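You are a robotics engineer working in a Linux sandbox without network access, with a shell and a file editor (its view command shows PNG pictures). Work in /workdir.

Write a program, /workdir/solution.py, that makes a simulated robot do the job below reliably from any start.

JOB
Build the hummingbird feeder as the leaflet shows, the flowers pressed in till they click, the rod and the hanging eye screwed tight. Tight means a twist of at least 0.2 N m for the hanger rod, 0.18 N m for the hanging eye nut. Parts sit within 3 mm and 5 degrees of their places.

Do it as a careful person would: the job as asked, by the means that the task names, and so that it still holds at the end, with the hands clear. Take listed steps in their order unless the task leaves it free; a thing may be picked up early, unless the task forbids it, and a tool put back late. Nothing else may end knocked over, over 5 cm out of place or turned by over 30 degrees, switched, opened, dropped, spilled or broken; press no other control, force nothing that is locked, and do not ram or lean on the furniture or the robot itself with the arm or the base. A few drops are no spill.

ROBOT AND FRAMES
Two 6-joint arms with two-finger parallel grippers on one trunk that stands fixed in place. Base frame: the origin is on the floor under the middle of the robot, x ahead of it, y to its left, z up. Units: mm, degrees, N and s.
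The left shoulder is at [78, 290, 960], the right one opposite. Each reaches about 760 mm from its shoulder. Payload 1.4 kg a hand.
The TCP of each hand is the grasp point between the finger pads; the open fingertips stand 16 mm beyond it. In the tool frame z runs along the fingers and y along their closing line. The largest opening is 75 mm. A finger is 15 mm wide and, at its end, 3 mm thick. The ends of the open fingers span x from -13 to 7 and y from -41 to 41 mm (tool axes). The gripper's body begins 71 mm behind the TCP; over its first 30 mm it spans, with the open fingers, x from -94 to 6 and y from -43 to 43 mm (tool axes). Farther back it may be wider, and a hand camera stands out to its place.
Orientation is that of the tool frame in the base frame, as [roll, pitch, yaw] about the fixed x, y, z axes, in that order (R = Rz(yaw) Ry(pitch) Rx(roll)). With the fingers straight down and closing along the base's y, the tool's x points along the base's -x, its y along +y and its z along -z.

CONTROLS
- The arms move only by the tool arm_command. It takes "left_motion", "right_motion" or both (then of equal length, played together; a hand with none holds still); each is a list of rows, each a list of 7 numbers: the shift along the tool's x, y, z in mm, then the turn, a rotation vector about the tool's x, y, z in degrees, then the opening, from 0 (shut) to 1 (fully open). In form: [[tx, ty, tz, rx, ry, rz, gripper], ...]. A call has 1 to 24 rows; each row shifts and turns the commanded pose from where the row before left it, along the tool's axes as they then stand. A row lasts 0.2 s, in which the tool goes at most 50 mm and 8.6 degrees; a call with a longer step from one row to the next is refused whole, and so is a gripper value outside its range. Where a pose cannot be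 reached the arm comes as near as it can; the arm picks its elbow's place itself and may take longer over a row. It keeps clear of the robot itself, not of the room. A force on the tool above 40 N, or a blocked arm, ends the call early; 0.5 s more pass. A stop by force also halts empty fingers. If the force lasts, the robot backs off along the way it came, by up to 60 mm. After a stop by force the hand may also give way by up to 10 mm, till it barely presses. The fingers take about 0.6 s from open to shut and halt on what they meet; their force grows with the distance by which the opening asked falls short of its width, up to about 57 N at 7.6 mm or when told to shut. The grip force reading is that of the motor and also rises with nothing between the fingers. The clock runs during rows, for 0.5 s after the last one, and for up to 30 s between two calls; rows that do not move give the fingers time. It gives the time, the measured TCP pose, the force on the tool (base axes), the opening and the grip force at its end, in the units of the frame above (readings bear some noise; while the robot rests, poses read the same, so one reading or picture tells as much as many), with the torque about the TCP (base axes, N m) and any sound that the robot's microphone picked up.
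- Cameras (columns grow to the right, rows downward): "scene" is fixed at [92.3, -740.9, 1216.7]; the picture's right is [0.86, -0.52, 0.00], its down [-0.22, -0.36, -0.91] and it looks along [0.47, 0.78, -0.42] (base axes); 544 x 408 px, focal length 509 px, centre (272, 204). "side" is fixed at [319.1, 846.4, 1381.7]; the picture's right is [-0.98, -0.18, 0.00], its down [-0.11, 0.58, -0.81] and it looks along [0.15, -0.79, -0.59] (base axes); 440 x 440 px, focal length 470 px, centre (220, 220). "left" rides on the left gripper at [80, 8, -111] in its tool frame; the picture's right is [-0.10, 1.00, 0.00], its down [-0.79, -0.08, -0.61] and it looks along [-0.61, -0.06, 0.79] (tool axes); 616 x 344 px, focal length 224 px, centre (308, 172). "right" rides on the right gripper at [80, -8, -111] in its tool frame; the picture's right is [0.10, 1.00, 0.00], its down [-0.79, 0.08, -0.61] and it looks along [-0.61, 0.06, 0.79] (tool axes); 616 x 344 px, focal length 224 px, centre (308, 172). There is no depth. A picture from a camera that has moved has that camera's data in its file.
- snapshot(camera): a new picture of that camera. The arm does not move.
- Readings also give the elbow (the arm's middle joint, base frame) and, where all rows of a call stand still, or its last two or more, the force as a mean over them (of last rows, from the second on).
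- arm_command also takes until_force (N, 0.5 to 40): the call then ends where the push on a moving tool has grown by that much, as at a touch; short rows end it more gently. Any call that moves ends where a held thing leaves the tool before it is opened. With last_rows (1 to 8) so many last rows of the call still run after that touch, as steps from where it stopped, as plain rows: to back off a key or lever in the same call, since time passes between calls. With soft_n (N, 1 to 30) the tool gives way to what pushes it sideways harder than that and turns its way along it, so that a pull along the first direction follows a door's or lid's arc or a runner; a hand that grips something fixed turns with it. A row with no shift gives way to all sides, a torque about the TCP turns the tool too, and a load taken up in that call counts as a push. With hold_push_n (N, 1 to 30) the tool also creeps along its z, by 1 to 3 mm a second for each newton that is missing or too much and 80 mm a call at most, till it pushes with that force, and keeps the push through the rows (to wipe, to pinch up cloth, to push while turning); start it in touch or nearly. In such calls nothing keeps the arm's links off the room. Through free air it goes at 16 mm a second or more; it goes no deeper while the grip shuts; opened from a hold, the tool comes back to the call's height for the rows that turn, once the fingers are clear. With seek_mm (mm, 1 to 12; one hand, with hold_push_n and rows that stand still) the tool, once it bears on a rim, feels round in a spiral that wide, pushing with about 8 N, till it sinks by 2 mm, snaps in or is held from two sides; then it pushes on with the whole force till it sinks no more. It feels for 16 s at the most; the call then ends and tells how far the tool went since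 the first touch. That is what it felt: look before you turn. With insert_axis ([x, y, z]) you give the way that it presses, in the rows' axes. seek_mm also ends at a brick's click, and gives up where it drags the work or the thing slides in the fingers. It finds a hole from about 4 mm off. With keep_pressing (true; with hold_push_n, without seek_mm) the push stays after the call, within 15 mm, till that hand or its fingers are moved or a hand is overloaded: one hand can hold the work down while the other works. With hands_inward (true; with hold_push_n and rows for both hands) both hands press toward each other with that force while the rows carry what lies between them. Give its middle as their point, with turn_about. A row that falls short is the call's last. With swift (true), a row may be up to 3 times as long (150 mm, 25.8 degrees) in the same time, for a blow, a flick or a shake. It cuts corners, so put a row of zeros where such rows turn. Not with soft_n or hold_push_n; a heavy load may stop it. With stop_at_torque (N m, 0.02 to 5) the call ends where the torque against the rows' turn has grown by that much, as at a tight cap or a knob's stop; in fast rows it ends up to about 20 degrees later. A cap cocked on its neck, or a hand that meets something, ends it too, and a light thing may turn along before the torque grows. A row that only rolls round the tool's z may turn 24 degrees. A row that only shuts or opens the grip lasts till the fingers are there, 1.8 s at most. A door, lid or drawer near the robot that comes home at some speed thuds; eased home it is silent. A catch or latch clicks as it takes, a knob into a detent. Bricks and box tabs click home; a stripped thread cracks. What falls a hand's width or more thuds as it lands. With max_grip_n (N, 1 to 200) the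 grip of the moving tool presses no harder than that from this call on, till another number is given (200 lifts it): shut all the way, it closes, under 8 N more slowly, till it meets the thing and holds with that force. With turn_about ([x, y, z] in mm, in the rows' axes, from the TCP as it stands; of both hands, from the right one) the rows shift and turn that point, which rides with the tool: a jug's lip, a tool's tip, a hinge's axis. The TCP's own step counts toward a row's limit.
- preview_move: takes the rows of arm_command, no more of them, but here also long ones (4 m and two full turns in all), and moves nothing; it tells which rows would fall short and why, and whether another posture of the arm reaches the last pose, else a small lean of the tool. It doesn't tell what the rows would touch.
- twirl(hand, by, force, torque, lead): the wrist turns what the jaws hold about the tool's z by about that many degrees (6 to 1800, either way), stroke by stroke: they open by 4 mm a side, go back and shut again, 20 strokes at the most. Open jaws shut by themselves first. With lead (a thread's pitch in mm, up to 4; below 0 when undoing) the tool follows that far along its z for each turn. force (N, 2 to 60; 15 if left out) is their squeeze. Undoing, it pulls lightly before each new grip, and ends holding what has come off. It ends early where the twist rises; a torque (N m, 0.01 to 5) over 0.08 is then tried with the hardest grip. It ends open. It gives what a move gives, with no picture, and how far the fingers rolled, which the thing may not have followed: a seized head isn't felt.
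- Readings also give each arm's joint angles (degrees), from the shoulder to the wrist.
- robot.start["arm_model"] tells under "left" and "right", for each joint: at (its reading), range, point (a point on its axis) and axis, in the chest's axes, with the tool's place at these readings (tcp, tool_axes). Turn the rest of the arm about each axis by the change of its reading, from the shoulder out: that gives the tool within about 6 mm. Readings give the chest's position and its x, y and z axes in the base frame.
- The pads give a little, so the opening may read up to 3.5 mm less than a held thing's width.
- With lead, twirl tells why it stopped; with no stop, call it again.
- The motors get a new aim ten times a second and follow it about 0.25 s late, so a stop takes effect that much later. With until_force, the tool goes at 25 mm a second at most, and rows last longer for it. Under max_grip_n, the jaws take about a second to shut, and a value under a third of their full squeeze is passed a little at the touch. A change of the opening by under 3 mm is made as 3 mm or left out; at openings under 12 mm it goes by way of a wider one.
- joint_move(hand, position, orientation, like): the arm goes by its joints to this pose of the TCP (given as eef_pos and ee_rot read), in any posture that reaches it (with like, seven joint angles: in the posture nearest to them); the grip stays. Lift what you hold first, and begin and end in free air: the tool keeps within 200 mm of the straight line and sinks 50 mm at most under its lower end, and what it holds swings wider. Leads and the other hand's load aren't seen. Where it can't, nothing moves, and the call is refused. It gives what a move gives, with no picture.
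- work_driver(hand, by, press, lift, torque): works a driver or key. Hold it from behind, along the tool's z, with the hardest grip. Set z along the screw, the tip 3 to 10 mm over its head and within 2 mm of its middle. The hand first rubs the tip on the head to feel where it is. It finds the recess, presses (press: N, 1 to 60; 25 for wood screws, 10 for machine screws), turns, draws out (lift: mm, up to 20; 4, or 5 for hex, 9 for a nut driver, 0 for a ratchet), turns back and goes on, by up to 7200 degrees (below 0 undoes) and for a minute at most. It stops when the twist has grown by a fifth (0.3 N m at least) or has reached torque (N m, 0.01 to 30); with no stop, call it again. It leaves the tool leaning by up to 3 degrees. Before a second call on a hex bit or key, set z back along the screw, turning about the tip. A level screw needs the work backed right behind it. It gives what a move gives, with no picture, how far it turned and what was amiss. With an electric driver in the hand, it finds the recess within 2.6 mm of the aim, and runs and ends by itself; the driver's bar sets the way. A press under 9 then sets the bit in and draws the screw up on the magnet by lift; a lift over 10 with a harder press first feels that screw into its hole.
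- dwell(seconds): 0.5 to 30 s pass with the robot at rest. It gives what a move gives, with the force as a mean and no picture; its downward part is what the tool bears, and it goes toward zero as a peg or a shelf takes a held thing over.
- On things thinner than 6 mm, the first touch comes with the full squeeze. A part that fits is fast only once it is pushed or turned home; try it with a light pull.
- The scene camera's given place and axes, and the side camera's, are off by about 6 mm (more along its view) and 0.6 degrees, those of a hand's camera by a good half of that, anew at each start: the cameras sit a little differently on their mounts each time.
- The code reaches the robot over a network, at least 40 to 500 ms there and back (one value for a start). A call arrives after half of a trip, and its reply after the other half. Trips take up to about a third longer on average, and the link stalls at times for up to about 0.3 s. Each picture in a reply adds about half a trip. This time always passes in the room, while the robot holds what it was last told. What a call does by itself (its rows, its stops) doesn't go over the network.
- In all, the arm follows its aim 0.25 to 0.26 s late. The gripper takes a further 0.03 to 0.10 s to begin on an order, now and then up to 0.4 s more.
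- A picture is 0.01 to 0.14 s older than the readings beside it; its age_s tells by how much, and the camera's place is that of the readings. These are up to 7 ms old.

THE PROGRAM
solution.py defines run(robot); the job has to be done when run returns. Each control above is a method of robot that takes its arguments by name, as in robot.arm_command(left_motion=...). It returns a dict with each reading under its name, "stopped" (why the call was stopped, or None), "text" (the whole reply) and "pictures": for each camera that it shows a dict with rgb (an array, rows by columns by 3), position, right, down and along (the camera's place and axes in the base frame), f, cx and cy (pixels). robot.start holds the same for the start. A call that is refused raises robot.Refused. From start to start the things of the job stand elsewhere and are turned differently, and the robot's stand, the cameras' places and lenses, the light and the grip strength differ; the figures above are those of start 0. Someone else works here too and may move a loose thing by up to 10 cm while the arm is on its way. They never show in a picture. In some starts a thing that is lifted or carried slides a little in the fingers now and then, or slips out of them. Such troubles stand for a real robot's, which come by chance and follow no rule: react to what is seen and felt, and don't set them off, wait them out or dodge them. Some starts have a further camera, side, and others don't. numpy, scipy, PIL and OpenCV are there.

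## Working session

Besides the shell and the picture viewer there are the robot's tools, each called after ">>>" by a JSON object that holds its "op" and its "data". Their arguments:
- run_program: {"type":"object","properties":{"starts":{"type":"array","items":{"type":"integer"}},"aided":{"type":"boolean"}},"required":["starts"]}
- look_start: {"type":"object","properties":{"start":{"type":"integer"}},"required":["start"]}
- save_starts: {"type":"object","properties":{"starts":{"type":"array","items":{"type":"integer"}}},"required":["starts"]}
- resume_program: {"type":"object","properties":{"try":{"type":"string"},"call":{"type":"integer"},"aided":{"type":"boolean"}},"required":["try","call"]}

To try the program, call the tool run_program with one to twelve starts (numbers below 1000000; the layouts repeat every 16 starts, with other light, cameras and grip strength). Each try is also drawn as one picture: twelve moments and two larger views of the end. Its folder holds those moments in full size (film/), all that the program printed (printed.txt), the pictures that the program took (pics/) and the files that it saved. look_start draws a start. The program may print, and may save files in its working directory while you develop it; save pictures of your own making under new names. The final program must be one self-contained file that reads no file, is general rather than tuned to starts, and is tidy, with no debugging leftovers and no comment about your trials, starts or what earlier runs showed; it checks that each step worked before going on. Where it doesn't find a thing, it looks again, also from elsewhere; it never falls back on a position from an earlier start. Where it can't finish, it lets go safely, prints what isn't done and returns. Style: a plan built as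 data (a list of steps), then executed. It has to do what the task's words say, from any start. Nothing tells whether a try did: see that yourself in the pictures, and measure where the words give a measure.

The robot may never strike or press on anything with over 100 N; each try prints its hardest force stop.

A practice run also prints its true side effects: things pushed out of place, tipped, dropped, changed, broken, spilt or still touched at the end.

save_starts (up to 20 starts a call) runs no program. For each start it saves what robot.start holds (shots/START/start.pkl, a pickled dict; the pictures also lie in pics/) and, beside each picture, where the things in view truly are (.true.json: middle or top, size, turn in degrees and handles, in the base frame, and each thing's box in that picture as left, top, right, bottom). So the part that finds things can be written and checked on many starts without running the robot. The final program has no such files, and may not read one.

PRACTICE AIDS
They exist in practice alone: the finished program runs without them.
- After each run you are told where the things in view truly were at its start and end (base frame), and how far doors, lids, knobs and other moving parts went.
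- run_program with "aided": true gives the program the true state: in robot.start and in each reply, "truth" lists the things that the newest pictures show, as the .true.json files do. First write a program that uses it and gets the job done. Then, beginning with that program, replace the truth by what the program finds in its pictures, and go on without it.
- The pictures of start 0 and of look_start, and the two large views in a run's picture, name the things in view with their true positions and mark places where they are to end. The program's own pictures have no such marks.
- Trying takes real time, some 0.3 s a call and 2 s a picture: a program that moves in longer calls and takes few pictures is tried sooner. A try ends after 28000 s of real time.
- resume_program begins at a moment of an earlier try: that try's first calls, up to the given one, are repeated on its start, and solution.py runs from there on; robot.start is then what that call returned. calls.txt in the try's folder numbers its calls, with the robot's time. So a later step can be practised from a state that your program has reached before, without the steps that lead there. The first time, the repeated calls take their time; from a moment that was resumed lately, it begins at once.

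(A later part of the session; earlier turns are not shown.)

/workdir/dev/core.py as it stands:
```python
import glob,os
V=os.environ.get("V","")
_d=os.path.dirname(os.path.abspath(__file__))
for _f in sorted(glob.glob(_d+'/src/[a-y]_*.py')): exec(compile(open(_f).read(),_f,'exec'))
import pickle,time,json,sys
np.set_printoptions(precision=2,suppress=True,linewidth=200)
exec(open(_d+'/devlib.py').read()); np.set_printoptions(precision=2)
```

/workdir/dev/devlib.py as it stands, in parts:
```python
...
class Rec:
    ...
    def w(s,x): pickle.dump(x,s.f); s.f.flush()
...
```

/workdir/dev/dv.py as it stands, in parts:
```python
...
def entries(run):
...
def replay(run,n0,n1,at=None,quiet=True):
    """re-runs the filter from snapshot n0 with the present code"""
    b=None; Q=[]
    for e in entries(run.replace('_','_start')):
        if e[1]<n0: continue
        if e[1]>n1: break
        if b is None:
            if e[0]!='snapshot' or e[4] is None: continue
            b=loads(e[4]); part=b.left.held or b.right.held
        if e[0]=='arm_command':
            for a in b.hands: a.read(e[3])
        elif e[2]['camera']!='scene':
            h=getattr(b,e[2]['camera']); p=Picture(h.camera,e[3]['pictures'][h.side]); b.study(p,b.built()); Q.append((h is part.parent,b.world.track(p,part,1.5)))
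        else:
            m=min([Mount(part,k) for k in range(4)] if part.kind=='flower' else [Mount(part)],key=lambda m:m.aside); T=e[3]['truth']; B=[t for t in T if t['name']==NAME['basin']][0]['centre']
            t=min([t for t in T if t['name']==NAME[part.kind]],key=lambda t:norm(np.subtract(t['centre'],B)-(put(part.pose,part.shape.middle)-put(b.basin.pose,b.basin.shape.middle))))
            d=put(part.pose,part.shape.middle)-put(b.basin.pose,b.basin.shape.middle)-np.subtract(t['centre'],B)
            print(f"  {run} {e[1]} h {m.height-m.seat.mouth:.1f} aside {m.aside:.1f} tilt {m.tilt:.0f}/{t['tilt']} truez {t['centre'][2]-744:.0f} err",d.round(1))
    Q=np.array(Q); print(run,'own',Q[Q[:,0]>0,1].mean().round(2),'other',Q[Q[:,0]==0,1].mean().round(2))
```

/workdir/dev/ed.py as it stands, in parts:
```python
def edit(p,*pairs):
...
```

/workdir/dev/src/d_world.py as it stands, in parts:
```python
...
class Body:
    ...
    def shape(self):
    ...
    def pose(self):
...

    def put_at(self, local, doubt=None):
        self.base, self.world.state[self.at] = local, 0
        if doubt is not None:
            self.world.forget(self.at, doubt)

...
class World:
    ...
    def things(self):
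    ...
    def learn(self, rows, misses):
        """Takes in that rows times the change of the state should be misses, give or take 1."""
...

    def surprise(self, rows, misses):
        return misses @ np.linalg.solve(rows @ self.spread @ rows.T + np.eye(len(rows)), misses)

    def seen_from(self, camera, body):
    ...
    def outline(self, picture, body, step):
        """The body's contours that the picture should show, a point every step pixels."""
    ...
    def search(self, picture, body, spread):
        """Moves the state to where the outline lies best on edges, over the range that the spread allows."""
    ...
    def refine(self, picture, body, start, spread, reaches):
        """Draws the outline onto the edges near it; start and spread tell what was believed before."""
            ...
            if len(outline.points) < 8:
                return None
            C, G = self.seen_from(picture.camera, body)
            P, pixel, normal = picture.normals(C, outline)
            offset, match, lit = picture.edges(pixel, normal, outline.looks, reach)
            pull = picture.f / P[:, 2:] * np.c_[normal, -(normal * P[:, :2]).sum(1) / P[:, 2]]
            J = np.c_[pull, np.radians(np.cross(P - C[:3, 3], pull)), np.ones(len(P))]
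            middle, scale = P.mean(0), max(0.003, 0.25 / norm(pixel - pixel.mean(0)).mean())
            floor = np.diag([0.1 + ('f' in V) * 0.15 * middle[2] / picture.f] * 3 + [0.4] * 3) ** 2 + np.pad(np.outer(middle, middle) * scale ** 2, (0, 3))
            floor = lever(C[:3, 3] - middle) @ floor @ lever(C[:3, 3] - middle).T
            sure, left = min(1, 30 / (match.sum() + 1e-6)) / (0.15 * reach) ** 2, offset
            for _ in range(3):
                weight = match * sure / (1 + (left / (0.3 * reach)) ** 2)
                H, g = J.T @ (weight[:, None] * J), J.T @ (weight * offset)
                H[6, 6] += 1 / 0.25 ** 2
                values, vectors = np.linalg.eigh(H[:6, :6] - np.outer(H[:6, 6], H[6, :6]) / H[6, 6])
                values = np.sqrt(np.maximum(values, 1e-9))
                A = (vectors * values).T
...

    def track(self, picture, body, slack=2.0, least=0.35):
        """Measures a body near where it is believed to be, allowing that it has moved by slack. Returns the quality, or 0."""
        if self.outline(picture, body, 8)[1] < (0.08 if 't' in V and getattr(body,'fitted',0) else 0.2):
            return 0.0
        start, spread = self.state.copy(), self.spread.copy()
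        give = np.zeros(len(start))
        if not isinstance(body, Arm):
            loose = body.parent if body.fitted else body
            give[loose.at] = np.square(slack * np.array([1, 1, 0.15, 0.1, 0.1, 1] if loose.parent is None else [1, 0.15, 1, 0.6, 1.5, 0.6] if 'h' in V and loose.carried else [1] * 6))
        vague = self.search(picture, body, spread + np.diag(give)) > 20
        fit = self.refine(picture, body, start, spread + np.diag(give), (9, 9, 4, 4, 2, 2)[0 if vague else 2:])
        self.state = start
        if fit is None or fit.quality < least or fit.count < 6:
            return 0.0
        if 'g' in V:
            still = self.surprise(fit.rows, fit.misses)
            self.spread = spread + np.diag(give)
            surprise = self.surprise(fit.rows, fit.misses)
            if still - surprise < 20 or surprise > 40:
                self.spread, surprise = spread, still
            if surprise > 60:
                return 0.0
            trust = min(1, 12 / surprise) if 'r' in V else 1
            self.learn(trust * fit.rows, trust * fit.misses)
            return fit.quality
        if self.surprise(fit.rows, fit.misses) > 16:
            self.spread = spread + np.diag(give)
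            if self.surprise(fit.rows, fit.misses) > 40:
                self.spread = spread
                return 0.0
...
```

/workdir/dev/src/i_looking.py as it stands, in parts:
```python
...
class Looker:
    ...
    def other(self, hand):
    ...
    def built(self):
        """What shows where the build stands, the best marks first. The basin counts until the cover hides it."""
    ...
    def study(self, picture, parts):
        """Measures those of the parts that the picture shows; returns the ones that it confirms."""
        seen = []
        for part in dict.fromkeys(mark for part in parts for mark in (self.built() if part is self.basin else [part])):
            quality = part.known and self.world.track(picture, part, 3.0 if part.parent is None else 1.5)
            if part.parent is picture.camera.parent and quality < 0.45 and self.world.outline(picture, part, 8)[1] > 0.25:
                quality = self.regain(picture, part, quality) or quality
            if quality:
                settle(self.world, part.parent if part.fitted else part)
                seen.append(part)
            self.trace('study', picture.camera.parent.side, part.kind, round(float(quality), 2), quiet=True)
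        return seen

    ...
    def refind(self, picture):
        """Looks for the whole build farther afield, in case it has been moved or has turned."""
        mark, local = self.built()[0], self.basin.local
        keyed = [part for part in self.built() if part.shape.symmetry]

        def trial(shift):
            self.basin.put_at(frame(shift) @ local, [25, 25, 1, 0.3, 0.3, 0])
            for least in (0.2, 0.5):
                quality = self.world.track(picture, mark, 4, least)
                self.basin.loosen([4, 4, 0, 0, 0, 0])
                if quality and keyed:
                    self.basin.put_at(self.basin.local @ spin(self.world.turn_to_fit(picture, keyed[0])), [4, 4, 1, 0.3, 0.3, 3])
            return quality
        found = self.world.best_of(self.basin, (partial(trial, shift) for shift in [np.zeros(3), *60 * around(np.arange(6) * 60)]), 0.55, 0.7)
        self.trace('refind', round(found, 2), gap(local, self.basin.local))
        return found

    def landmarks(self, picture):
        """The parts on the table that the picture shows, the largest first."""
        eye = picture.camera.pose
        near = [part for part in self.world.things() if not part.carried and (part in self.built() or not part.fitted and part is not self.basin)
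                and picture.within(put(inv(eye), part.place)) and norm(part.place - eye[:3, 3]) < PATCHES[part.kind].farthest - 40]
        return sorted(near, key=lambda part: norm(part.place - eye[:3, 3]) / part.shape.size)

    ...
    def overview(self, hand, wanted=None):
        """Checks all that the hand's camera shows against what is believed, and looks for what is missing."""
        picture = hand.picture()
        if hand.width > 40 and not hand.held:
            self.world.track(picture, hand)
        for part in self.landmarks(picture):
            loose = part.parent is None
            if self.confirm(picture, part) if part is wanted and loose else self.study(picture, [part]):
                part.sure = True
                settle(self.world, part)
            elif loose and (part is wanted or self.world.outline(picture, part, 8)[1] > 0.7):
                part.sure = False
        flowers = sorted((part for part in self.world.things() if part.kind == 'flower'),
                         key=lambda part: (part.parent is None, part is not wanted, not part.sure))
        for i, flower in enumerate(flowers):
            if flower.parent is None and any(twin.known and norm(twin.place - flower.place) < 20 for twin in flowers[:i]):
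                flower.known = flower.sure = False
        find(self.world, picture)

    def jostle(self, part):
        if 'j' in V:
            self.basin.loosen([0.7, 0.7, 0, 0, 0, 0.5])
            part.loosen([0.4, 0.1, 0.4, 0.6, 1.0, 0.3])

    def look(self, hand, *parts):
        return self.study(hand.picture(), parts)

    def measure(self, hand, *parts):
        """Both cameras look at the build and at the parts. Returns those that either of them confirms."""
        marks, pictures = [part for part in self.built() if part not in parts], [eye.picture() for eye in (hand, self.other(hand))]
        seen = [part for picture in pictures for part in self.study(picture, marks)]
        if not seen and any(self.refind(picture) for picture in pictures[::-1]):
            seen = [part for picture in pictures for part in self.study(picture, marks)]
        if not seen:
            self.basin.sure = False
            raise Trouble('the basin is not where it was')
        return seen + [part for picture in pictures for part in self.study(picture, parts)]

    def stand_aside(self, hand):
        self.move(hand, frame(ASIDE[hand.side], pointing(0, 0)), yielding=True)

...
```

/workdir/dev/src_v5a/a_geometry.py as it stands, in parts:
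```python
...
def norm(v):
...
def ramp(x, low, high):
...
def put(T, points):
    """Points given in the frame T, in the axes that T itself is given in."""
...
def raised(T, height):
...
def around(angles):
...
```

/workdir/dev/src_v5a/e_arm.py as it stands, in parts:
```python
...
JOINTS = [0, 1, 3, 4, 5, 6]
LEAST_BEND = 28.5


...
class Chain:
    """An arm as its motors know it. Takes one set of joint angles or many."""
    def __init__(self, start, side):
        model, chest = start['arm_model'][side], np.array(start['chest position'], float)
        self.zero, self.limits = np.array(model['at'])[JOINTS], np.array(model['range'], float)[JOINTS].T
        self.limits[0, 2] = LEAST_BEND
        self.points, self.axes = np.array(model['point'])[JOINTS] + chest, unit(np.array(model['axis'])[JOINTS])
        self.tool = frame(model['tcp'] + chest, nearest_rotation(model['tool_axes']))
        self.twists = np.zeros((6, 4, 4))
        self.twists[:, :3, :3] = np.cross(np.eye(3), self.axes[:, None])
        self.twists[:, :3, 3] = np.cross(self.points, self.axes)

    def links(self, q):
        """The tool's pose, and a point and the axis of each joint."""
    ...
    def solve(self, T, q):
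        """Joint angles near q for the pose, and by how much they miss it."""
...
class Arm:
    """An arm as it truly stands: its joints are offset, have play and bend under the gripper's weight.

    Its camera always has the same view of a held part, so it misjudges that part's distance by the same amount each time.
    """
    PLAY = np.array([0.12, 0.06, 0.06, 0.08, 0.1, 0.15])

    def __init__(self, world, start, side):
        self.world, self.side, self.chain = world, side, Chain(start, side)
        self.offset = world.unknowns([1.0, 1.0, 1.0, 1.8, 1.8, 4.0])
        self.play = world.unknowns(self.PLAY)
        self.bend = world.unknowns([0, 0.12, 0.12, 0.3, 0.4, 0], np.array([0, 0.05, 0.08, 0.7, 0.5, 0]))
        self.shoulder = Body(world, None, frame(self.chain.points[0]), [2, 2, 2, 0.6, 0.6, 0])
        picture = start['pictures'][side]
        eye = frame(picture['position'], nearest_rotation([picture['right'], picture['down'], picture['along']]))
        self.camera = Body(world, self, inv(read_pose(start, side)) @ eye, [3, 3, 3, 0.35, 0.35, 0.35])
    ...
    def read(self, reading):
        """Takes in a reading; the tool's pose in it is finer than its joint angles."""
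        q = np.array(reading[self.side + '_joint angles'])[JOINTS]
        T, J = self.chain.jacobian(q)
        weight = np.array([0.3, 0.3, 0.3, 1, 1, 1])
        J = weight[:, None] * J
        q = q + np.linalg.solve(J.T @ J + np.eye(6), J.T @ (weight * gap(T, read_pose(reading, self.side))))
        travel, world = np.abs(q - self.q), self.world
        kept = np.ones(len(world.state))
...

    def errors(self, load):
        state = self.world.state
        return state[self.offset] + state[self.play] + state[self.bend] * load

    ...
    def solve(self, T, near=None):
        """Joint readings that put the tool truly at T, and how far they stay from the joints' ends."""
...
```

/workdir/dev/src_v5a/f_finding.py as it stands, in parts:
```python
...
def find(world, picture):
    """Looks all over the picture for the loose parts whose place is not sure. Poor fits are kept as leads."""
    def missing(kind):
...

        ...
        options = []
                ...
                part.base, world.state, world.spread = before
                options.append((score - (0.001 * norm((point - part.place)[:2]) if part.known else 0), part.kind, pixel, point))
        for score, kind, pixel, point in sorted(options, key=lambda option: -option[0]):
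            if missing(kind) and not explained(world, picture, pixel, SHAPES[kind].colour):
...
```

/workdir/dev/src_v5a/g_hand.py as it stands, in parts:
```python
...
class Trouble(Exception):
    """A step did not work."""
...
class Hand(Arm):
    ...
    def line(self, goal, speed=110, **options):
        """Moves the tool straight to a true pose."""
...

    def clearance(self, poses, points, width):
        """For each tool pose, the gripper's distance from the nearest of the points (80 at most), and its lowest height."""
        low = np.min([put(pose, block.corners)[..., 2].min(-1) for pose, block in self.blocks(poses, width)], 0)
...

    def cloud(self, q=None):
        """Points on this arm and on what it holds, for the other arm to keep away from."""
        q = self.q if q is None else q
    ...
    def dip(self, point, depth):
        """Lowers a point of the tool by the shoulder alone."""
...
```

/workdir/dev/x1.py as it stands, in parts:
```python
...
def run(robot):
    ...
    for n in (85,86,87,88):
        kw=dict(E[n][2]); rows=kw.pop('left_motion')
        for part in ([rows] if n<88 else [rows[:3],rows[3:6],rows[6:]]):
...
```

```bash
cd /workdir/dev; python3 - <<'E'
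from dv import *
X=[];B=[]
for r in sorted(glob.glob('/workdir/runs/01[568]_start*')):
    run=os.path.basename(r)
    try:
      for e in entries(run):
        if e[0]=='start': ch={s:Chain(e[3],s) for s in ('left','right')}
        if e[0]=='arm_command':
            s='left' if 'left_motion' in e[2] else 'right'; q=np.array(e[3][s+'_joint angles'])[JOINTS]; T,pts,_=ch[s].links(q)
            back=put(T,(-94,0,-101)); W=pts[3]
            row=(*q,*(W*[1,1 if s=='left' else -1,1]),*(back*[1,1 if s=='left' else -1,1]))
            t=e[3]['text']
            if 'body' in t or 'itself' in t or 'other arm' in t: B.append(row); print(run,e[1],s,np.round(row).astype(int).tolist(),[l for l in t.split('\n') if 'body' in l or 'itself' in l or 'other arm' in l][0][:150])
            else: X.append(row)
    except Exception as ex: print(run,ex)
X=np.array(X); print(len(X),ch['left'].limits)
for i in np.argsort(-X[:,2])[:14]: print(X[i].round().astype(int).tolist())
print(); 
for i in np.argsort(X[:,6])[:8]: print(X[i].round().astype(int).tolist())
E
```

```text
015_start0 597 left [53, 50, 139, -43, 174, 74, 208, 106, 879, 282, 124, 859] left hand out of reach, approached as far as the arm can: row 2 (row 2: the arm would meet the robot's body; short by 4.0 mm and 1.0 degrees)
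016_start7 438 left [4, 48, 64, 34, 92, 5, 523, 271, 1102, 643, 270, 1016] left hand out of reach, approached as far as the arm can: row 17 (row 17: the arm would meet the other arm; short by 20.0 mm and 0.0 degrees)
018_start35 106 left [26, -3, 156, -10, 95, 10, 213, 224, 1032, 328, 183, 950] left hand out of reach, approached as far as the arm can: row 7 (row 7: the arm would meet the robot's body; short by 6.0 mm and 2.0 degrees)
018_start35 107 left [27, -3, 156, -10, 96, 10, 213, 223, 1032, 329, 182, 951] left hand out of reach, approached as far as the arm can: row 1 (row 1: the arm would meet the robot's body; short by 3.0 mm and 0.0 degrees)
018_start35 108 left [27, -3, 156, -10, 96, 10, 213, 224, 1032, 329, 182, 952] left hand out of reach, approached as far as the arm can: row 1 (row 1: the arm would meet the robot's body; short by 5.0 mm and 0.0 degrees)
018_start35 117 left [27, -2, 156, -11, 96, 11, 214, 223, 1028, 329, 183, 946] left hand out of reach, approached as far as the arm can: row 7 (row 7: the arm would meet the robot's body; short by 4.0 mm and 1.0 degrees)
018_start35 118 left [27, -2, 157, -12, 96, 11, 212, 223, 1027, 329, 182, 947] left hand out of reach, approached as far as the arm can: row 2 (row 2: the arm would meet the robot's body; short by 4.0 mm and 1.0 degrees)
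018_start35 120 left [27, -2, 157, -12, 96, 11, 212, 223, 1027, 329, 182, 947] left hand out of reach, approached as far as the arm can: row 1 (row 1: the arm would meet the robot's body; short by 12.0 mm and 2.0 degrees)
10970 [[-148.   -88.    28.5  -88.     2.  -118. ]
 [ 173.   118.   175.    88.   178.   118. ]]
[18, 0, 159, -29, 80, -9, 216, 248, 1016, 339, 187, 965]
[18, 1, 159, -29, 80, -9, 217, 248, 1015, 340, 188, 962]
[28, 0, 158, -16, 97, 12, 209, 222, 1021, 327, 181, 944]
[26, -3, 156, -10, 95, 10, 213, 224, 1031, 329, 183, 951]
[28, 12, 156, -25, 98, 11, 225, 214, 993, 343, 173, 915]
[-1, 8, 155, -28, 81, -8, 244, 305, 1005, 377, 291, 942]
[26, 15, 155, -30, 96, 10, 229, 216, 983, 349, 174, 908]
[27, 16, 155, -29, 96, 11, 229, 214, 981, 347, 173, 902]
[26, 16, 155, -29, 96, 11, 230, 215, 980, 347, 175, 901]
[26, 16, 155, -29, 96, 11, 230, 215, 980, 348, 174, 902]
[27, 18, 154, -29, 98, 11, 233, 211, 978, 350, 171, 899]
[27, 18, 154, -29, 98, 11, 234, 211, 978, 351, 170, 899]
[20, 18, 154, -40, 81, -8, 245, 232, 978, 367, 170, 923]
[20, 18, 154, -40, 81, -8, 245, 232, 976, 366, 170, 921]

[-33, -28, 152, 23, 91, -3, 171, 372, 1107, 271, 435, 1018]
[-32, -28, 152, 24, 92, -2, 172, 370, 1108, 272, 433, 1019]
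[-32, -28, 151, 23, 90, -2, 173, 372, 1108, 274, 434, 1020]
[-32, -28, 151, 24, 92, -2, 174, 370, 1110, 274, 433, 1021]
[-41, -19, 148, 19, 78, -22, 182, 407, 1100, 284, 455, 1009]
[65, 5, 98, 31, 108, 23, 183, 33, 1229, 271, -65, 1173]
[-32, -23, 152, 18, 91, -3, 183, 378, 1095, 283, 440, 1005]
[-32, -23, 152, 18, 91, -3, 184, 378, 1095, 285, 440, 1006]
```

```bash
cd /workdir/dev; ls cache/ep | grep flower | tr '\n' ' '; python3 /tmp/f.py 018_start39 | tail -42 | cut -c1-135; python3 /tmp/f.py 018_start38 | sed -n 14,52p | cut -c1-135
```

```text
32_103_flower.pkl 32_149_flower.pkl 32_195_flower.pkl 32_249_flower.pkl 34_105_flower.pkl 34_143_flower.pkl 34_178_flower.pkl 34_230_flower.pkl 35_127_flower.pkl 35_161_flower.pkl 35_207_flower.pkl 35_266_flower.pkl 38_143_flower.pkl 38_191_flower.pkl 38_331_flower.pkl 38_372_flower.pkl 39_107_flower.pkl 39_157_flower.pkl 39_188_flower.pkl 39_238_flower.pkl 40_111_flower.pkl 40_150_flower.pkl 40_183_flower.pkl 40_233_flower.pkl 42_130_flower.pkl 42_224_flower.pkl 42_273_flower.pkl 42_323_flower.pkl 43_104_flower.pkl 43_139_flower.pkl 43_173_flower.pkl 43_232_flower.pkl 44_130_flower.pkl 44_165_flower.pkl 44_244_flower.pkl 44_291_flower.pkl 45_113_flower.pkl 45_173_flower.pkl 45_228_flower.pkl 45_321_flower.pkl 46_120_flower.pkl 46_151_flower.pkl 46_226_flower.pkl 46_280_flower.pkl 47_114_flower.pkl 47_149_flower.pkl 47_212_flower.pkl 47_277_flower.pkl 195 aim 7.81 [1.6,-0.4,-0.9] tilt 0.73 ricoricoflfl
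198 aim 7.74 [0.1,0.1,-0.0] tilt 0.49 ricoricoflfl
202 dipped -4.35 aside 0.09 tilt 1.78 [-24,-38,45] yaw 163 tilt 4 B[422,356,778] yaw -60 tilt 0 
203 press 22 31.7 0.86 2.38
206 press 30 31.85 snap 0.32 0.07
211 released True 0.19 0.46 1.76 -0.1 True  B[422,355,778] yaw -60 tilt 0 
211 STEP press in flower 3 True
214 fetch flower [583.0,64.3,747.2] ('left',np.float64(6.7),23)
214 relay flower left 3.68 1.22 [439.3,80.6,747.1] True
222 took flower 28.5 [0.8,0.1,-0.7,-0.3,-1.5,0.1]
230 fetch flower [437.2,84.1,747.4] ('left',np.float64(1.2),0)
238 took flower 29.0 [2.2,-0.7,0.2,1.7,2.8,-0.7]
245 aim 10.35 [1.4,-1.9,-0.4] tilt 1.59 ricoricoflfl
248 aim 9.88 [-2.4,-2.1,1.3] tilt 3.63 ricoricoflfl
251 aim 10.89 [1.4,0.6,-0.7] tilt 1.65 ricoricoflfl
254 aim 11.54 [-1.9,2.2,0.6] tilt 0.76 ricoricoflfl
257 aim 10.59 [0.6,1.8,-0.4] tilt 1.06 ricoricoflfl
260 aim 10.23 [-0.0,-0.2,0.0] tilt 1.02 ricoricoflfl
264 dipped 2.65 aside 1.61 tilt 3.61 [29,37,50] yaw -127 tilt 3 B[422,355,778] yaw -60 tilt 0 
268 nudged 2.51 aside 1.33 tilt 5.09 [29,37,50] yaw -127 tilt 3 B[422,355,778] yaw -60 tilt 0 
272 aim 11.16 [1.8,4.6,-1.3] tilt 1.63 ricoricoflfl
275 aim 10.31 [-0.4,3.5,-0.1] tilt 1.32 ricoricoflfl
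278 aim 10.34 [-0.8,0.3,0.3] tilt 0.97 ricoricoflfl
281 aim 10.03 [0.9,-0.6,-0.3] tilt 2.09 ricoricoflfl
284 aim 9.89 [-0.3,-0.1,0.1] tilt 0.86 ricoricoflfl
288 dipped 0.62 aside 1.0 tilt 4.32 [30,38,50] yaw -123 tilt 6 B[422,355,778] yaw -60 tilt 0 
292 nudged 2.86 aside 2.07 tilt 2.72 [30,38,50] yaw -123 tilt 6 B[422,355,778] yaw -60 tilt 0 
296 aim 9.8 [0.5,1.0,-0.3] tilt 2.1 ricoricoflfl
299 aim 10.43 [1.0,2.1,-0.6] tilt 3.31 ricoricoflfl
302 aim 10.27 [0.9,1.5,-0.5] tilt 3.9 ricoricoflfl
305 aim 9.37 [-1.0,-0.3,0.5] tilt 4.33 ricoricoflfl
308 aim 10.46 [1.9,-1.6,-0.7] tilt 3.36 ricoricoflfl
311 aim 9.72 [1.2,0.1,-0.6] tilt 3.78 ricoricoflfl
315 dipped 0.62 aside 4.51 tilt 0.69 [29,39,50] yaw -128 tilt 6 B[422,355,778] yaw -60 tilt 0 
319 nudged 0.79 aside 3.98 tilt 3.47 [29,39,50] yaw -128 tilt 6 B[422,355,778] yaw -60 tilt 0 
323 aim 11.29 [2.1,-0.6,-0.9] tilt 2.0 ricoricoflfl
326 aim 10.39 [-0.8,0.1,0.4] tilt 2.16 ricoricoflfl
329 aim 10.68 [0.5,0.7,-0.3] tilt 2.23 ricoricoflfl
333 dipped -4.62 aside 2.2 tilt 3.11 [24,36,43] yaw -124 tilt 3 B[421,355,778] yaw -60 tilt 0 
334 press 22 43.49 3.18 1.88
337 press 30 43.39 snap 0.94 0.93
342 released True 0.93 2.0 1.22 -0.3 True  B[421,354,778] yaw -60 tilt 0 
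174 press 30 28.68 snap 0.06 3.85
179 released True 1.48 1.54 2.66 -1.31 True  B[495,380,778] yaw 167 tilt 0 
179 STEP press in flower 1 True
182 fetch flower [427.2,80.3,745.6] ('left',np.float64(1.2),0)
191 took flower 28.9 [0.2,-0.7,-1.7,1.8,2.6,-0.0]
198 aim 8.79 [0.7,2.0,-0.5] tilt 3.16 ricoricofl
201 aim 9.31 [-0.5,2.1,0.1] tilt 1.8 ricoricoflfl
204 aim 9.75 [-1.2,-1.2,0.6] tilt 0.67 ricoricoflfl
207 aim 9.68 [-1.0,-0.7,0.5] tilt 1.39 ricoricoflfl
210 aim 9.86 [1.5,0.7,-0.7] tilt 1.72 ricoricoflfl
213 aim 9.37 [-0.3,-1.2,0.2] tilt 1.6 ricoricoflfl
217 dipped 1.26 aside 1.43 tilt 2.38 [-42,3,50] yaw 16 tilt 2 B[495,380,778] yaw 167 tilt 0 
221 nudged -0.48 aside 0.49 tilt 1.7 [-41,3,50] yaw 16 tilt 2 B[495,380,778] yaw 167 tilt 0 
225 aim 10.29 [0.4,-4.9,0.2] tilt 2.03 ricoricoflfl
228 aim 8.14 [0.1,-0.6,-0.0] tilt 2.24 ricoricoflfl
232 dipped -1.11 aside 1.11 tilt 3.88 [-44,2,49] yaw 12 tilt 2 B[495,380,778] yaw 167 tilt 0 
236 nudged -2.18 aside 2.2 tilt 3.72 [-44,1,48] yaw 12 tilt 2 B[495,380,778] yaw 167 tilt 0 
240 aim 7.75 [-0.2,3.4,-0.2] tilt 2.1 ricoricoflfl
243 aim 8.3 [-0.5,0.3,0.2] tilt 1.04 ricoricoflfl
247 dipped 0.08 aside 3.06 tilt 2.37 [-41,3,50] yaw 12 tilt 3 B[495,380,778] yaw 167 tilt 0 
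251 nudged 3.16 aside 4.36 tilt 4.01 [-41,3,50] yaw 12 tilt 3 B[495,380,778] yaw 167 tilt 0 
255 aim 6.52 [0.7,5.5,-0.7] tilt 1.99 ricoricoflfl
258 aim 7.93 [1.0,0.9,-0.5] tilt 1.15 ricoricofl
261 aim 7.9 [-1.1,-1.1,0.6] tilt 1.69 ricoricofl
264 aim 7.85 [-0.9,-0.6,0.5] tilt 2.1 ricoricoflfl
267 aim 7.8 [-0.8,-0.2,0.4] tilt 2.25 ricoricofl
271 dipped -0.92 aside 1.19 tilt 0.77 [-46,4,50] yaw 13 tilt 6 B[495,380,778] yaw 167 tilt 0 
275 nudged -1.3 aside 1.96 tilt 0.77 [-45,4,49] yaw 13 tilt 6 B[494,380,778] yaw 167 tilt 0 
279 aim 9.25 [-0.2,0.6,0.1] tilt 0.09 ricoricoflfl
283 dipped -0.15 aside 1.93 tilt 1.37 [-42,7,50] yaw 9 tilt 4 B[494,380,778] yaw 167 tilt 0 
287 nudged -0.06 aside 1.83 tilt 1.48 [-42,7,50] yaw 9 tilt 4 B[494,380,778] yaw 167 tilt 0 
291 aim 7.8 [0.2,-3.0,0.1] tilt 0.25 ricoricofl
294 aim 7.68 [1.4,0.6,-0.7] tilt 1.38 ricoricoflfl
297 aim 7.92 [1.4,0.5,-0.7] tilt 1.31 ricoricoflfl
300 aim 7.56 [-0.9,-0.0,0.4] tilt 1.21 ricoricoflfl
303 aim 8.66 [-0.5,0.1,0.2] tilt 1.36 ricoricoflfl
307 dipped -1.94 aside 3.54 tilt 2.37 [-45,3,48] yaw 8 tilt 3 B[494,380,778] yaw 167 tilt 0 
311 nudged -3.92 aside 3.42 tilt 2.56 [-45,2,46] yaw 8 tilt 3 B[494,380,778] yaw 167 tilt 0 
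312 press 22 39.52 1.17 5.31
```

```bash
cd /workdir/dev; python3 - <<'E'
import glob,numpy as np,collections
D=collections.defaultdict(list)
for f in sorted(glob.glob('/workdir/runs/018_start*/log.txt')):
    ph='0'; R=collections.defaultdict(dict)
    for l in open(f):
        if l[0]!='[': continue
        n=int(l[1:].split()[0]); w=l.split(']',1)[1].split()
        if w[:1]==['CHECKPOINT']: ph=int(w[1])+1
        if w[:2]==['.','study'] and w[3] in('basin','ring','cover','roof'): R[n].setdefault('q',[]).append((w[2],w[3],float(w[4])))
        if w[0] in('aim','dipped','nudged') or w[:2]==['.','seen']:
            k=max(R); skip={2:'cover',4:'ring',12:'roof'}.get(ph)
            D[ph].append((max([q for s,p,q in R[k]['q'] if p!=skip]),f.split('/')[3][4:],n))
for ph,v in sorted(D.items()):
    q=np.array([x[0] for x in v]); print(ph,len(q),np.percentile(q,[1,5,20,50]).round(2),sorted(v)[:5])
E
```

```text
2 54 [0.42 0.46 0.56 0.66] [(0.42, 'start39', 37), (0.42, 'start42', 47), (0.45, 'start32', 34), (0.46, 'start35', 39), (0.47, 'start46', 45)]
4 52 [0.62 0.65 0.69 0.73] [(0.61, 'start45', 65), (0.63, 'start47', 79), (0.64, 'start40', 95), (0.65, 'start40', 81), (0.66, 'start43', 72)]
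6 69 [0.79 0.81 0.84 0.86] [(0.79, 'start43', 118), (0.79, 'start47', 124), (0.8, 'start32', 125), (0.81, 'start32', 119), (0.81, 'start32', 122)]
7 94 [0.73 0.74 0.77 0.81] [(0.71, 'start44', 182), (0.73, 'start38', 217), (0.73, 'start38', 225), (0.73, 'start38', 283), (0.74, 'start38', 213)]
8 69 [0.71 0.74 0.8  0.82] [(0.7, 'start32', 209), (0.71, 'start43', 180), (0.74, 'start32', 202), (0.74, 'start32', 205), (0.74, 'start43', 200)]
9 104 [0.67 0.68 0.73 0.81] [(0.66, 'start38', 430), (0.67, 'start38', 397), (0.67, 'start38', 417), (0.67, 'start38', 427), (0.67, 'start38', 448)]
10 42 [0.82 0.82 0.86 0.88] [(0.82, 'start32', 313), (0.82, 'start32', 320), (0.82, 'start47', 339), (0.83, 'start47', 335), (0.84, 'start42', 381)]
11 122 [0.79 0.83 0.85 0.87] [(0.0, 'start38', 613), (0.79, 'start45', 436), (0.8, 'start43', 391), (0.82, 'start32', 346), (0.82, 'start40', 331)]
12 70 [0.38 0.41 0.5  0.64] [(0.37, 'start38', 643), (0.39, 'start38', 633), (0.41, 'start38', 636), (0.41, 'start38', 639), (0.41, 'start38', 651)]
13 73 [0.75 0.82 0.93 0.96] [(0.74, 'start35', 556), (0.76, 'start35', 560), (0.78, 'start35', 564), (0.8, 'start35', 553), (0.83, 'start35', 550)]
14 74 [0.91 0.93 0.96 0.97] [(0.9, 'start43', 552), (0.92, 'start38', 857), (0.92, 'start47', 572), (0.92, 'start47', 576), (0.93, 'start38', 861)]
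15 107 [0.05 0.9  0.93 0.96] [(0.0, 'start40', 752), (0.0, 'start40', 773), (0.87, 'start43', 706), (0.88, 'start43', 679), (0.88, 'start43', 691)]
```

```bash
cd /workdir/runs; grep -H "TROUBLE" 01[568]_start*/log.txt | grep -v "nowhere" | sed 's/_start/_/; s/\/log.txt//; s/TROUBLE //' | cut -c1-130 | grep -i "slip\|where it was\|missed\|seat\|stay"; grep -H "regain" 018_start*/log.txt | awk '$6>0.1' | sed 's/_start/_/; s/\/log.txt//; s/  */ /g' | cut -c1-130 | head -20; grep -h "SOUND" 018_start*/log.txt | sed 's/^[^]]*]//' | sort | uniq -c
```

```text
015_0:[590 1070] flower3 the basin is not where it was
015_11:[405 538] roof the basin is not where it was
015_11:[432 582] roof the basin is not where it was
015_11:[459 626] roof the basin is not where it was
015_12:[79 97] ring the ring is not on its seat
015_15:[12 18] cover the cover is not where it was
015_2:[86 121] ring the ring is not on its seat
015_3:[314 489] flower0 the fingers missed the flower
015_4:[425 582] roof the basin is not where it was
015_4:[453 628] roof the basin is not where it was
015_4:[479 671] roof the basin is not where it was
015_5:[83 124] rod the rod slipped out
015_5:[357 521] roof the basin is not where it was
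015_5:[390 568] roof the basin is not where it was
015_5:[416 609] roof the basin is not where it was
015_7:[12 22] cover the cover is not where it was
015_7:[230 432] flower2 no hand gets the flower to its seat
015_7:[234 467] flower2 no hand gets the flower to its seat
015_7:[242 510] flower2 no hand gets the flower to its seat
015_9:[43 66] ring the ring is not where it was
016_12:[310 531] Could not slide the ant moat onto the rod: the cup is not where it was.
016_12:[486 799] Could not start the hanging eye on its thread: the nut is not where it was.
016_12:[499 820] Could not start the hanging eye on its thread: the nut is not where it was.
016_12:[512 840] Could not start the hanging eye on its thread: the nut is not where it was.
016_12:[525 860] Could not start the hanging eye on its thread: the nut is not where it was.
016_15:[88 127] Could not bring the feeder within easy reach: the basin slipped out.
016_15:[301 490] Could not slide the rain roof onto the rod: the roof slipped out.
016_15:[348 569] Could not slide the rain roof onto the rod: the basin is not where it was.
016_15:[375 618] Could not slide the rain roof onto the rod: the basin is not where it was.
016_15:[398 662] Could not slide the rain roof onto the rod: the roof slipped out.
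016_2:[382 677] Could not start the hanging eye on its thread: the nut is not where it was.
016_2:[395 698] Could not start the hanging eye on its thread: the nut is not where it was.
016_2:[408 720] Could not start the hanging eye on its thread: the nut is not where it was.
016_3:[192 310] Could not press in flower 2: the fingers missed the flower.
016_3:[570 846] Could not press in flower 4: the fingers missed the flower.
016_6:[298 387] Could not press in flower 2: the flower is not where it was.
016_6:[319 427] Could not press in flower 2: the fingers missed the flower.
016_6:[390 524] Could not press in flower 3: the flower is not where it was.
016_6:[408 557] Could not press in flower 3: the fingers missed the flower.
016_6:[511 682] Could not press in flower 4: the flower is not where it was.
016_6:[710 925] Could not press in flower 4: the flower is not where it was.
016_6:[722 948] Could not press in flower 4: the flower is not where it was.
016_7:[449 819] Could not slide the rain roof onto the rod: the fingers missed the roof.
016_7:[561 989] Could not slide the ant moat onto the rod: the cup is not on its seat.
016_7:[685 1214] Could not start the hanging eye on its thread: the nut is not where it was.
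016_7:[696 1239] Could not start the hanging eye on its thread: the nut is not where it was.
016_9:[296 470] Could not slide the rain roof onto the rod: the basin is not where it was.
016_9:[325 520] Could not slide the rain roof onto the rod: the basin is not where it was.
016_9:[354 569] Could not slide the rain roof onto the rod: the basin is not where it was.
016_9:[383 618] Could not slide the rain roof onto the rod: the basin is not where it was.
018_40:[755 1149] Could not screw the hanging eye tight: the fingers missed the nut.
018_42:[14 30] Could not put the cover on the basin: the cover is not where it was.
018_42:[523 832] Could not slide the rain roof onto the rod: the roof slipped out.
018_44:[16 35] Could not put the cover on the basin: the cover is not where it was.
018_44:[607 1075] Could not start the hanging eye on its thread: the nut slipped out.
018_46:[176 253] Could not press in flower 3: the flower is not where it was.
018_47:[44 67] Could not put the perch ring on the cover: the ring is not where it was.
     48  SOUND heard: snap
```

```bash
cd /workdir/dev; Q=1 ./lg 018_42 505 545 130 | grep -v study; Q=1 ./lg 018_44 595 632 130 | grep -v study; Q=1 ./lg 015_5 70 100 130 | grep -v study; Q=1 ./lg 016_15 76 100 130 | grep -v study; grep -H "regain" /workdir/runs/018_start*/log.txt | sed 's/.*_start//; s/\/log.txt//; s/  */ /g' | awk '$6>0.1' | cut -c1-130 | head -20
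```

```text
506 . seen ['ricoro','ricoro']
507 wrenched 0.09 along 39.0 [483.9,192.7,744.1] TRUE basin [480,206,778] yaw 32 tilt 0 | ring [0,0,47] yaw -26 tilt 0 | rod [0,0,
508 CHECKPOINT 11
508 STEP screw the hanger rod tight True
508 . move left [620.4,339.4,857.3] 35.0 spare 0.53 0
510 confirm roof 0.98 [664.7,342.9,743.9] 0.14
510 fetch roof [664.7,342.9,743.9] ('left',(5.3),38)
510 . move left [626.4,342.9,826.7] 37.36 spare 7.59 0
522 took roof 27.3 [-1.5,0.1,-0.9,-0.0,-0.1,0.1]
522 . move left [477.2,197.3,999.9] 37.28 spare 2.0 0
523 STOPPED stopped in row 5 (left hand): the held thing left the tool; the commanded pose is now the measured one
523 TROUBLE Could not slide the rain roof onto the rod: the roof slipped out.
525 . move left [250.0,420.0,990.0] 0.0 spare 55.0 0
526 . move right [250.0,-380.0,990.0] 0.0 spare 55.0 0
527 . move left [411.2,211.7,923.3] 35.0 spare 30.45 0
529 . move left [603.2,324.3,864.6] 22.0 spare 12.73 0
531 confirm roof 0.98 [659.1,344.8,745.0] 0.54
531 fetch roof [659.6,344.8,743.7] ('left',(4.3),30)
531 . move left [628.1,346.4,830.6] 29.94 spare 7.51 0
540 took roof 27.3 [-3.9,0.1,-1.0,-0.0,-0.1,0.2]
540 . move left [475.2,196.8,999.2] 29.8 spare 2.0 0
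541 . move right [385.7,84.1,953.9] 53.0 spare 25.17 0
598 released True -1.73 1.25 0.45 0.42 True TRUE basin [465,177,778] yaw 41 tilt 0 | cup [0,-1,173] yaw 64 tilt 0
598 CHECKPOINT 13
598 STEP slide the ant moat onto the rod True
598 . move left [469.7,445.8,868.2] 10.0 spare 9.83 0
600 confirm nut 0.7 [464.9,450.0,742.8] 0.06
600 fetch nut [464.9,450.0,742.8] ('left',(0.7),15)
600 . move left [448.5,443.3,811.2] 14.97 spare 11.0 0
607 STOPPED stopped in row 7 (left hand): the held thing left the tool; the commanded pose is now the measured one
607 TROUBLE Could not start the hanging eye on its thread: the nut slipped out.
610 . move left [250.0,420.0,990.0] 0.0 spare 15.57 0
611 . move right [250.0,-380.0,990.0] 0.0 spare 29.07 0
612 . move left [395.4,196.0,979.5] 22.0 spare 26.03 0
614 . move left [469.7,445.2,868.7] 10.0 spare 12.97 0
616 confirm nut 0.74 [466.6,451.7,740.0] 3.08
616 fetch nut [466.1,452.3,739.4] ('left',(0.8),15)
616 . move left [449.6,445.9,807.8] 15.01 spare 10.47 0
624 took nut 23.5 [1.1,0.1,0.9,-0.9,1.1,0.9]
624 . move left [460.8,178.6,982.8] 16.32 spare 2.0 0
625 . move right [401.6,44.5,953.1] 53.0 spare 27.77 0
631 aim 5.53 [1.8,1.6,-0.1] tilt 2.88 rocurirocorocununu
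632 . trim [0.0,0.0,0.0,-0.28,0.62,0.0] [-0.02,-0.54,0.6,-0.53,0.68,0.02]
71 released 0.86 1.42 1.62 0.26 True TRUE basin [426,221,778] yaw -90 tilt 0 | ring [1,-1,47] yaw 91 tilt 0
71 CHECKPOINT ring
71 . move right [375.1,-201.2,883.2] 35.0 spare 38.52
73 confirm rod 0.95 [453.4,-179.5,746.2] 0.03
73 fetch rod [453.7,-179.3,746.0] ('left',(3.8),45)
73 . move right [250.0,-380.0,990.0] 0.0 spare 40.41
74 move left [427.9,-153.6,886.3] 45.01 spare -2.2
82 took rod 5.0 [0.7,-0.2,-0.5,0.1,-0.1,-0.1]
82 . move left [431.6,211.9,938.2] 44.68 spare 2.0
83 STOPPED stopped in row 6 (left hand): the held thing left the tool; the commanded pose is now the measured one
83 TROUBLE rod the rod slipped out
85 . move left [250.0,420.0,990.0] 0.0 spare 55.0
86 . move right [415.5,-50.8,882.2] 35.0 spare 38.58
88 confirm rod 0.0 [483.5,-6.3,745.6] 0.09
88 . move left [275.6,212.4,888.2] 10.0 spare 53.47
90 confirm rod 0.0 [483.5,-6.3,745.6] 0.09
90 . move left [589.0,203.2,885.9] 22.0 spare 47.3
92 . move left [330.0,370.0,1000.0] 0.0 spare 55.0
94 . move right [250.0,-380.0,990.0] 0.0 spare 35.73
95 . move left [295.0,4.3,889.2] 10.0 spare 55.0
97 confirm rod 0.0 [483.5,-6.3,745.6] 0.09
97 . move left [250.0,420.0,990.0] 0.0 spare 55.0
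98 . move right [390.2,-159.8,880.9] 35.0 spare 38.65
100 confirm rod 0.94 [462.1,-126.6,747.4] 0.04
100 fetch rod [461.9,-126.2,746.9] ('left',(2.6),38)
100 . move right [250.0,-380.0,990.0] 0.0 spare 31.43
77 released True 0.7 0.85 0.06 0.1 True TRUE basin [517,234,778] yaw 3 tilt 0 | ring [0,-1,47] yaw 62 tilt 0
77 CHECKPOINT 4
77 STEP put the perch ring on the cover True
77 carry left 0.1 7.5 [444.6,493.6,744.0]
77 . move left [511.9,220.7,868.0] 7.35 spare 2.0
87 took basin 6.5 [-1.3,0.8,4.4,-0.1,-1.0,-0.5]
87 . move left [442.0,491.2,851.2] 6.51 spare 2.0
88 STOPPED stopped in row 1 (left hand): the held thing left the tool; the commanded pose is now the measured one
88 TROUBLE Could not bring the feeder within easy reach: the basin slipped out.
90 . move left [250.0,420.0,990.0] 0.0 spare 2.0
91 . move right [250.0,-380.0,990.0] 0.0 spare 55.0
92 . move left [507.0,219.7,942.0] 10.0 spare 55.0
94 carry left 0.1 7.5 [444.6,493.6,744.0]
94 . move left [507.7,219.6,867.9] 7.5 spare 55.0
```

```bash
cd /workdir/dev; python3 - <<'E'
from ed import edit
edit('d_world.py',
("""np.diag([0.1 + ('f' in V) * 0.15 * middle[2] / picture.f] * 3 + [0.4] * 3) ** 2 + np.pad(np.outer(middle, middle) * scale ** 2, (0, 3))
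""","""np.diag(np.repeat([0.1 + 0.15 * middle[2] / picture.f, 0.4], 3)) ** 2
            floor[:3, :3] += np.outer(middle, middle) * scale ** 2
"""),
("""    def surprise(self, rows, misses):
        return misses @ np.linalg.solve(rows @ self.spread @ rows.T + np.eye(len(rows)), misses)
""","""    def surprise(self, rows, misses, spread=None):
        spread = self.spread if spread is None else spread
        return misses @ np.linalg.solve(rows @ spread @ rows.T + np.eye(len(rows)), misses)
"""),
("""    def put_at(self, local, doubt=None):
""","""    def leeway(self):
        \"\"\"How far it may move by itself for each unknown: slide on the table, slip in the fingers or settle on its seat.\"\"\"
        if self.fitted:
            return self.parent.leeway()
        give = np.zeros(len(self.world.state))
        give[self.at] = (1, 0.15, 1, 0.6, 1.5, 0.6) if self.carried else 1 if self.parent else (1, 1, 0.15, 0.1, 0.1, 1)
        return give

    def put_at(self, local, doubt=None):
"""))
s=open('src/d_world.py').read()
i=s.index("    def track(self")
s=s[:i]+'''    def track(self, picture, body, slack=2.0, least=0.35):
        """Measures a body near where it is believed to be. Returns the quality, or 0.

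        The body counts as having moved, by about slack, only if that explains the picture far better.
        """
        if self.outline(picture, body, 8)[1] < (0.08 if body.fitted else 0.2):
            return 0.0
        start, loose = self.state.copy(), self.spread + np.diag(np.square(slack * body.leeway()))
        vague = self.search(picture, body, loose) > 20
        fit = self.refine(picture, body, start, loose, (9, 9, 4, 4, 2, 2)[0 if vague else 2:])
        self.state = start
        if fit is None or fit.quality < least or fit.count < 6:
            return 0.0
        surprise, if_moved = self.surprise(fit.rows, fit.misses), self.surprise(fit.rows, fit.misses, loose)
        if if_moved < min(surprise - 20, 40):
            self.spread, surprise = loose, if_moved
        if surprise > 60:
            return 0.0
        trust = 12 / max(surprise, 12)
        self.learn(trust * fit.rows, trust * fit.misses)
        return fit.quality
'''
open('src/d_world.py','w').write(s)
edit('e_arm.py',
("LEAST_BEND = 28.5\n","ELBOW_RANGE = (28.5, 157.0)\n"),
("self.limits[0, 2] = LEAST_BEND","self.limits[:, 2] = ELBOW_RANGE"),
("""0.08, 0.1, 0.15])
""","""0.08, 0.1, 0.15])
    fitted = False
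"""),
("""    def errors(self, load):
""","""    def leeway(self):
        return np.zeros(len(self.world.state))

    def errors(self, load):
"""))
edit('f_finding.py',
("""options.append((score - (0.001 * norm((point - part.place)[:2]) if part.known else 0), part.kind, pixel, point))
        for score, kind, pixel, point in sorted(""","""options.append((score - 0.1 * part.known * ramp(norm((point - part.place)[:2]), 0, 100), score, part.kind, pixel, point))
        for _, score, kind, pixel, point in sorted("""))
edit('g_hand.py',
("""    def clearance(self, poses, points, width):
""","""    def rise(self, height, **options):
        \"\"\"Raises the tool straight up or, where the joints do not allow that, by the shoulder alone.\"\"\"
        if self.solve(raised(self.pose, np.linspace(0, height, 4)))[1].min() > -3:
            return self.line(raised(self.pose, height), **options)
        return self.dip(self.pose[:3, 3], -height)

    def clearance(self, poses, points, width):
"""))
edit('i_looking.py',
('''returns the ones that it confirms."""
        seen = []
''','''returns the quality for each one that it confirms."""
        seen = {}
'''),
("seen.append(part)\n","seen[part] = quality\n"),
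("""        mark, local = self.built()[0], self.basin.local
        keyed = [part for part in self.built() if part.shape.symmetry]

        def trial(shift):
""","""        local, shifts = self.basin.local, [np.zeros(3), *60 * around(np.arange(6) * 60)]
        keyed = [part for part in self.built() if part.shape.symmetry]

        def trial(mark, shift):
"""),
("(partial(trial, shift) for shift in [np.zeros(3), *60 * around(np.arange(6) * 60)]), 0.55, 0.7)","(partial(trial, mark, shift) for shift in shifts for mark in self.built()[:2]), 0.55, 0.7)"),
("    def landmarks(self","    def landmarks(self"),
("""        flowers = sorted((part for""","""        find(self.world, picture)
""","""        small = sorted((part for part in self.world.things() if part.kind in ('flower', 'nut')),
                       key=lambda part: (part.parent is None, part.kind == 'nut', part is not wanted, not part.sure))
        for i, part in enumerate(small):
            if part.parent is None and any(twin.known and norm(twin.place - part.place) < 20 for twin in small[:i]):
                part.known = part.sure = False
"""),
("""    def jostle(self, part):""","""    def look(self""",""),
("""    def measure(self, hand, *parts):""","""    def stand_aside(self""",'''    def spot_build(self, pictures):
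        """Measures the build, and looks farther afield if its wide parts fit poorly. Returns whether they are seen."""
        def quality():
            seen = [self.study(picture, self.built()) for picture in pictures]
            return max(marks.get(part, 0) for marks in seen for part in self.built()[:3])
        best = quality()
        if best < 0.5 and any(self.refind(picture) for picture in pictures[::-1]):
            best = quality()
        self.basin.sure = best > 0
        return self.basin.sure

    def pictures(self, hand):
        return [hand.picture(), self.other(hand).picture()]

    def measure(self, pictures, part):
        """Measures the build and the part that goes onto it."""
        if not self.spot_build(pictures):
            raise Trouble('the basin is not where it was')
        for picture in pictures if part not in self.built() else ():
            self.study(picture, [part])

'''),
("""            picture = hand.picture()
            if self.built()[0] in self.study(picture, self.built()) or self.refind(picture):
                self.basin.sure = True
                return
""","""            if self.spot_build([hand.picture()]):
                return
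"""))
E
cat ed.py; grep -n "measure(" src/*.py; sed -n '/def overview/,/def spot_build/p' src/i_looking.py
```

```text
def edit(p,*pairs):
    p='/workdir/dev/'+(p if '/' in p else 'src/'+p); s=open(p).read()
    for x in pairs:
        if len(x)==2:
            assert x[0] in s,x[0]; s=s.replace(*x)
        else:
            i=s.index(x[0]); j=s.index(x[1],i) if x[1] else len(s); s=s[:i]+x[2]+s[j:]
    open(p,'w').write(s)
src/i_looking.py:128:    def measure(self, pictures, part):
src/j_fitting.py:292:            seen = self.measure(hand, mount.part)
src/j_fitting.py:304:        self.measure(hand, mount.part)
src/j_fitting.py:308:            self.measure(hand, mount.part)
src/j_fitting.py:321:        self.measure(hand, mount.part)
src/j_fitting.py:347:            self.measure(hand, mount.part)
src/j_fitting.py:357:        self.measure(hand, mount.part)
src/k_screwing.py:51:        self.measure(hand, part)
src/k_screwing.py:55:        self.measure(hand, part)
src/k_screwing.py:99:        self.measure(hand, part)
src/k_screwing.py:127:            self.measure(hand, part)
    def overview(self, hand, wanted=None):
        """Checks all that the hand's camera shows against what is believed, and looks for what is missing."""
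        picture = hand.picture()
        if hand.width > 40 and not hand.held:
            self.world.track(picture, hand)
        for part in self.landmarks(picture):
            loose = part.parent is None
            if self.confirm(picture, part) if part is wanted and loose else self.study(picture, [part]):
                part.sure = True
                settle(self.world, part)
            elif loose and (part is wanted or self.world.outline(picture, part, 8)[1] > 0.7):
                part.sure = False
        small = sorted((part for part in self.world.things() if part.kind in ('flower', 'nut')),
                       key=lambda part: (part.parent is None, part.kind == 'nut', part is not wanted, not part.sure))
        for i, part in enumerate(small):
            if part.parent is None and any(twin.known and norm(twin.place - part.place) < 20 for twin in small[:i]):
                part.known = part.sure = False
        find(self.world, picture)

    def look(self, hand, *parts):
        return self.study(hand.picture(), parts)

    def spot_build(self, pictures):
```

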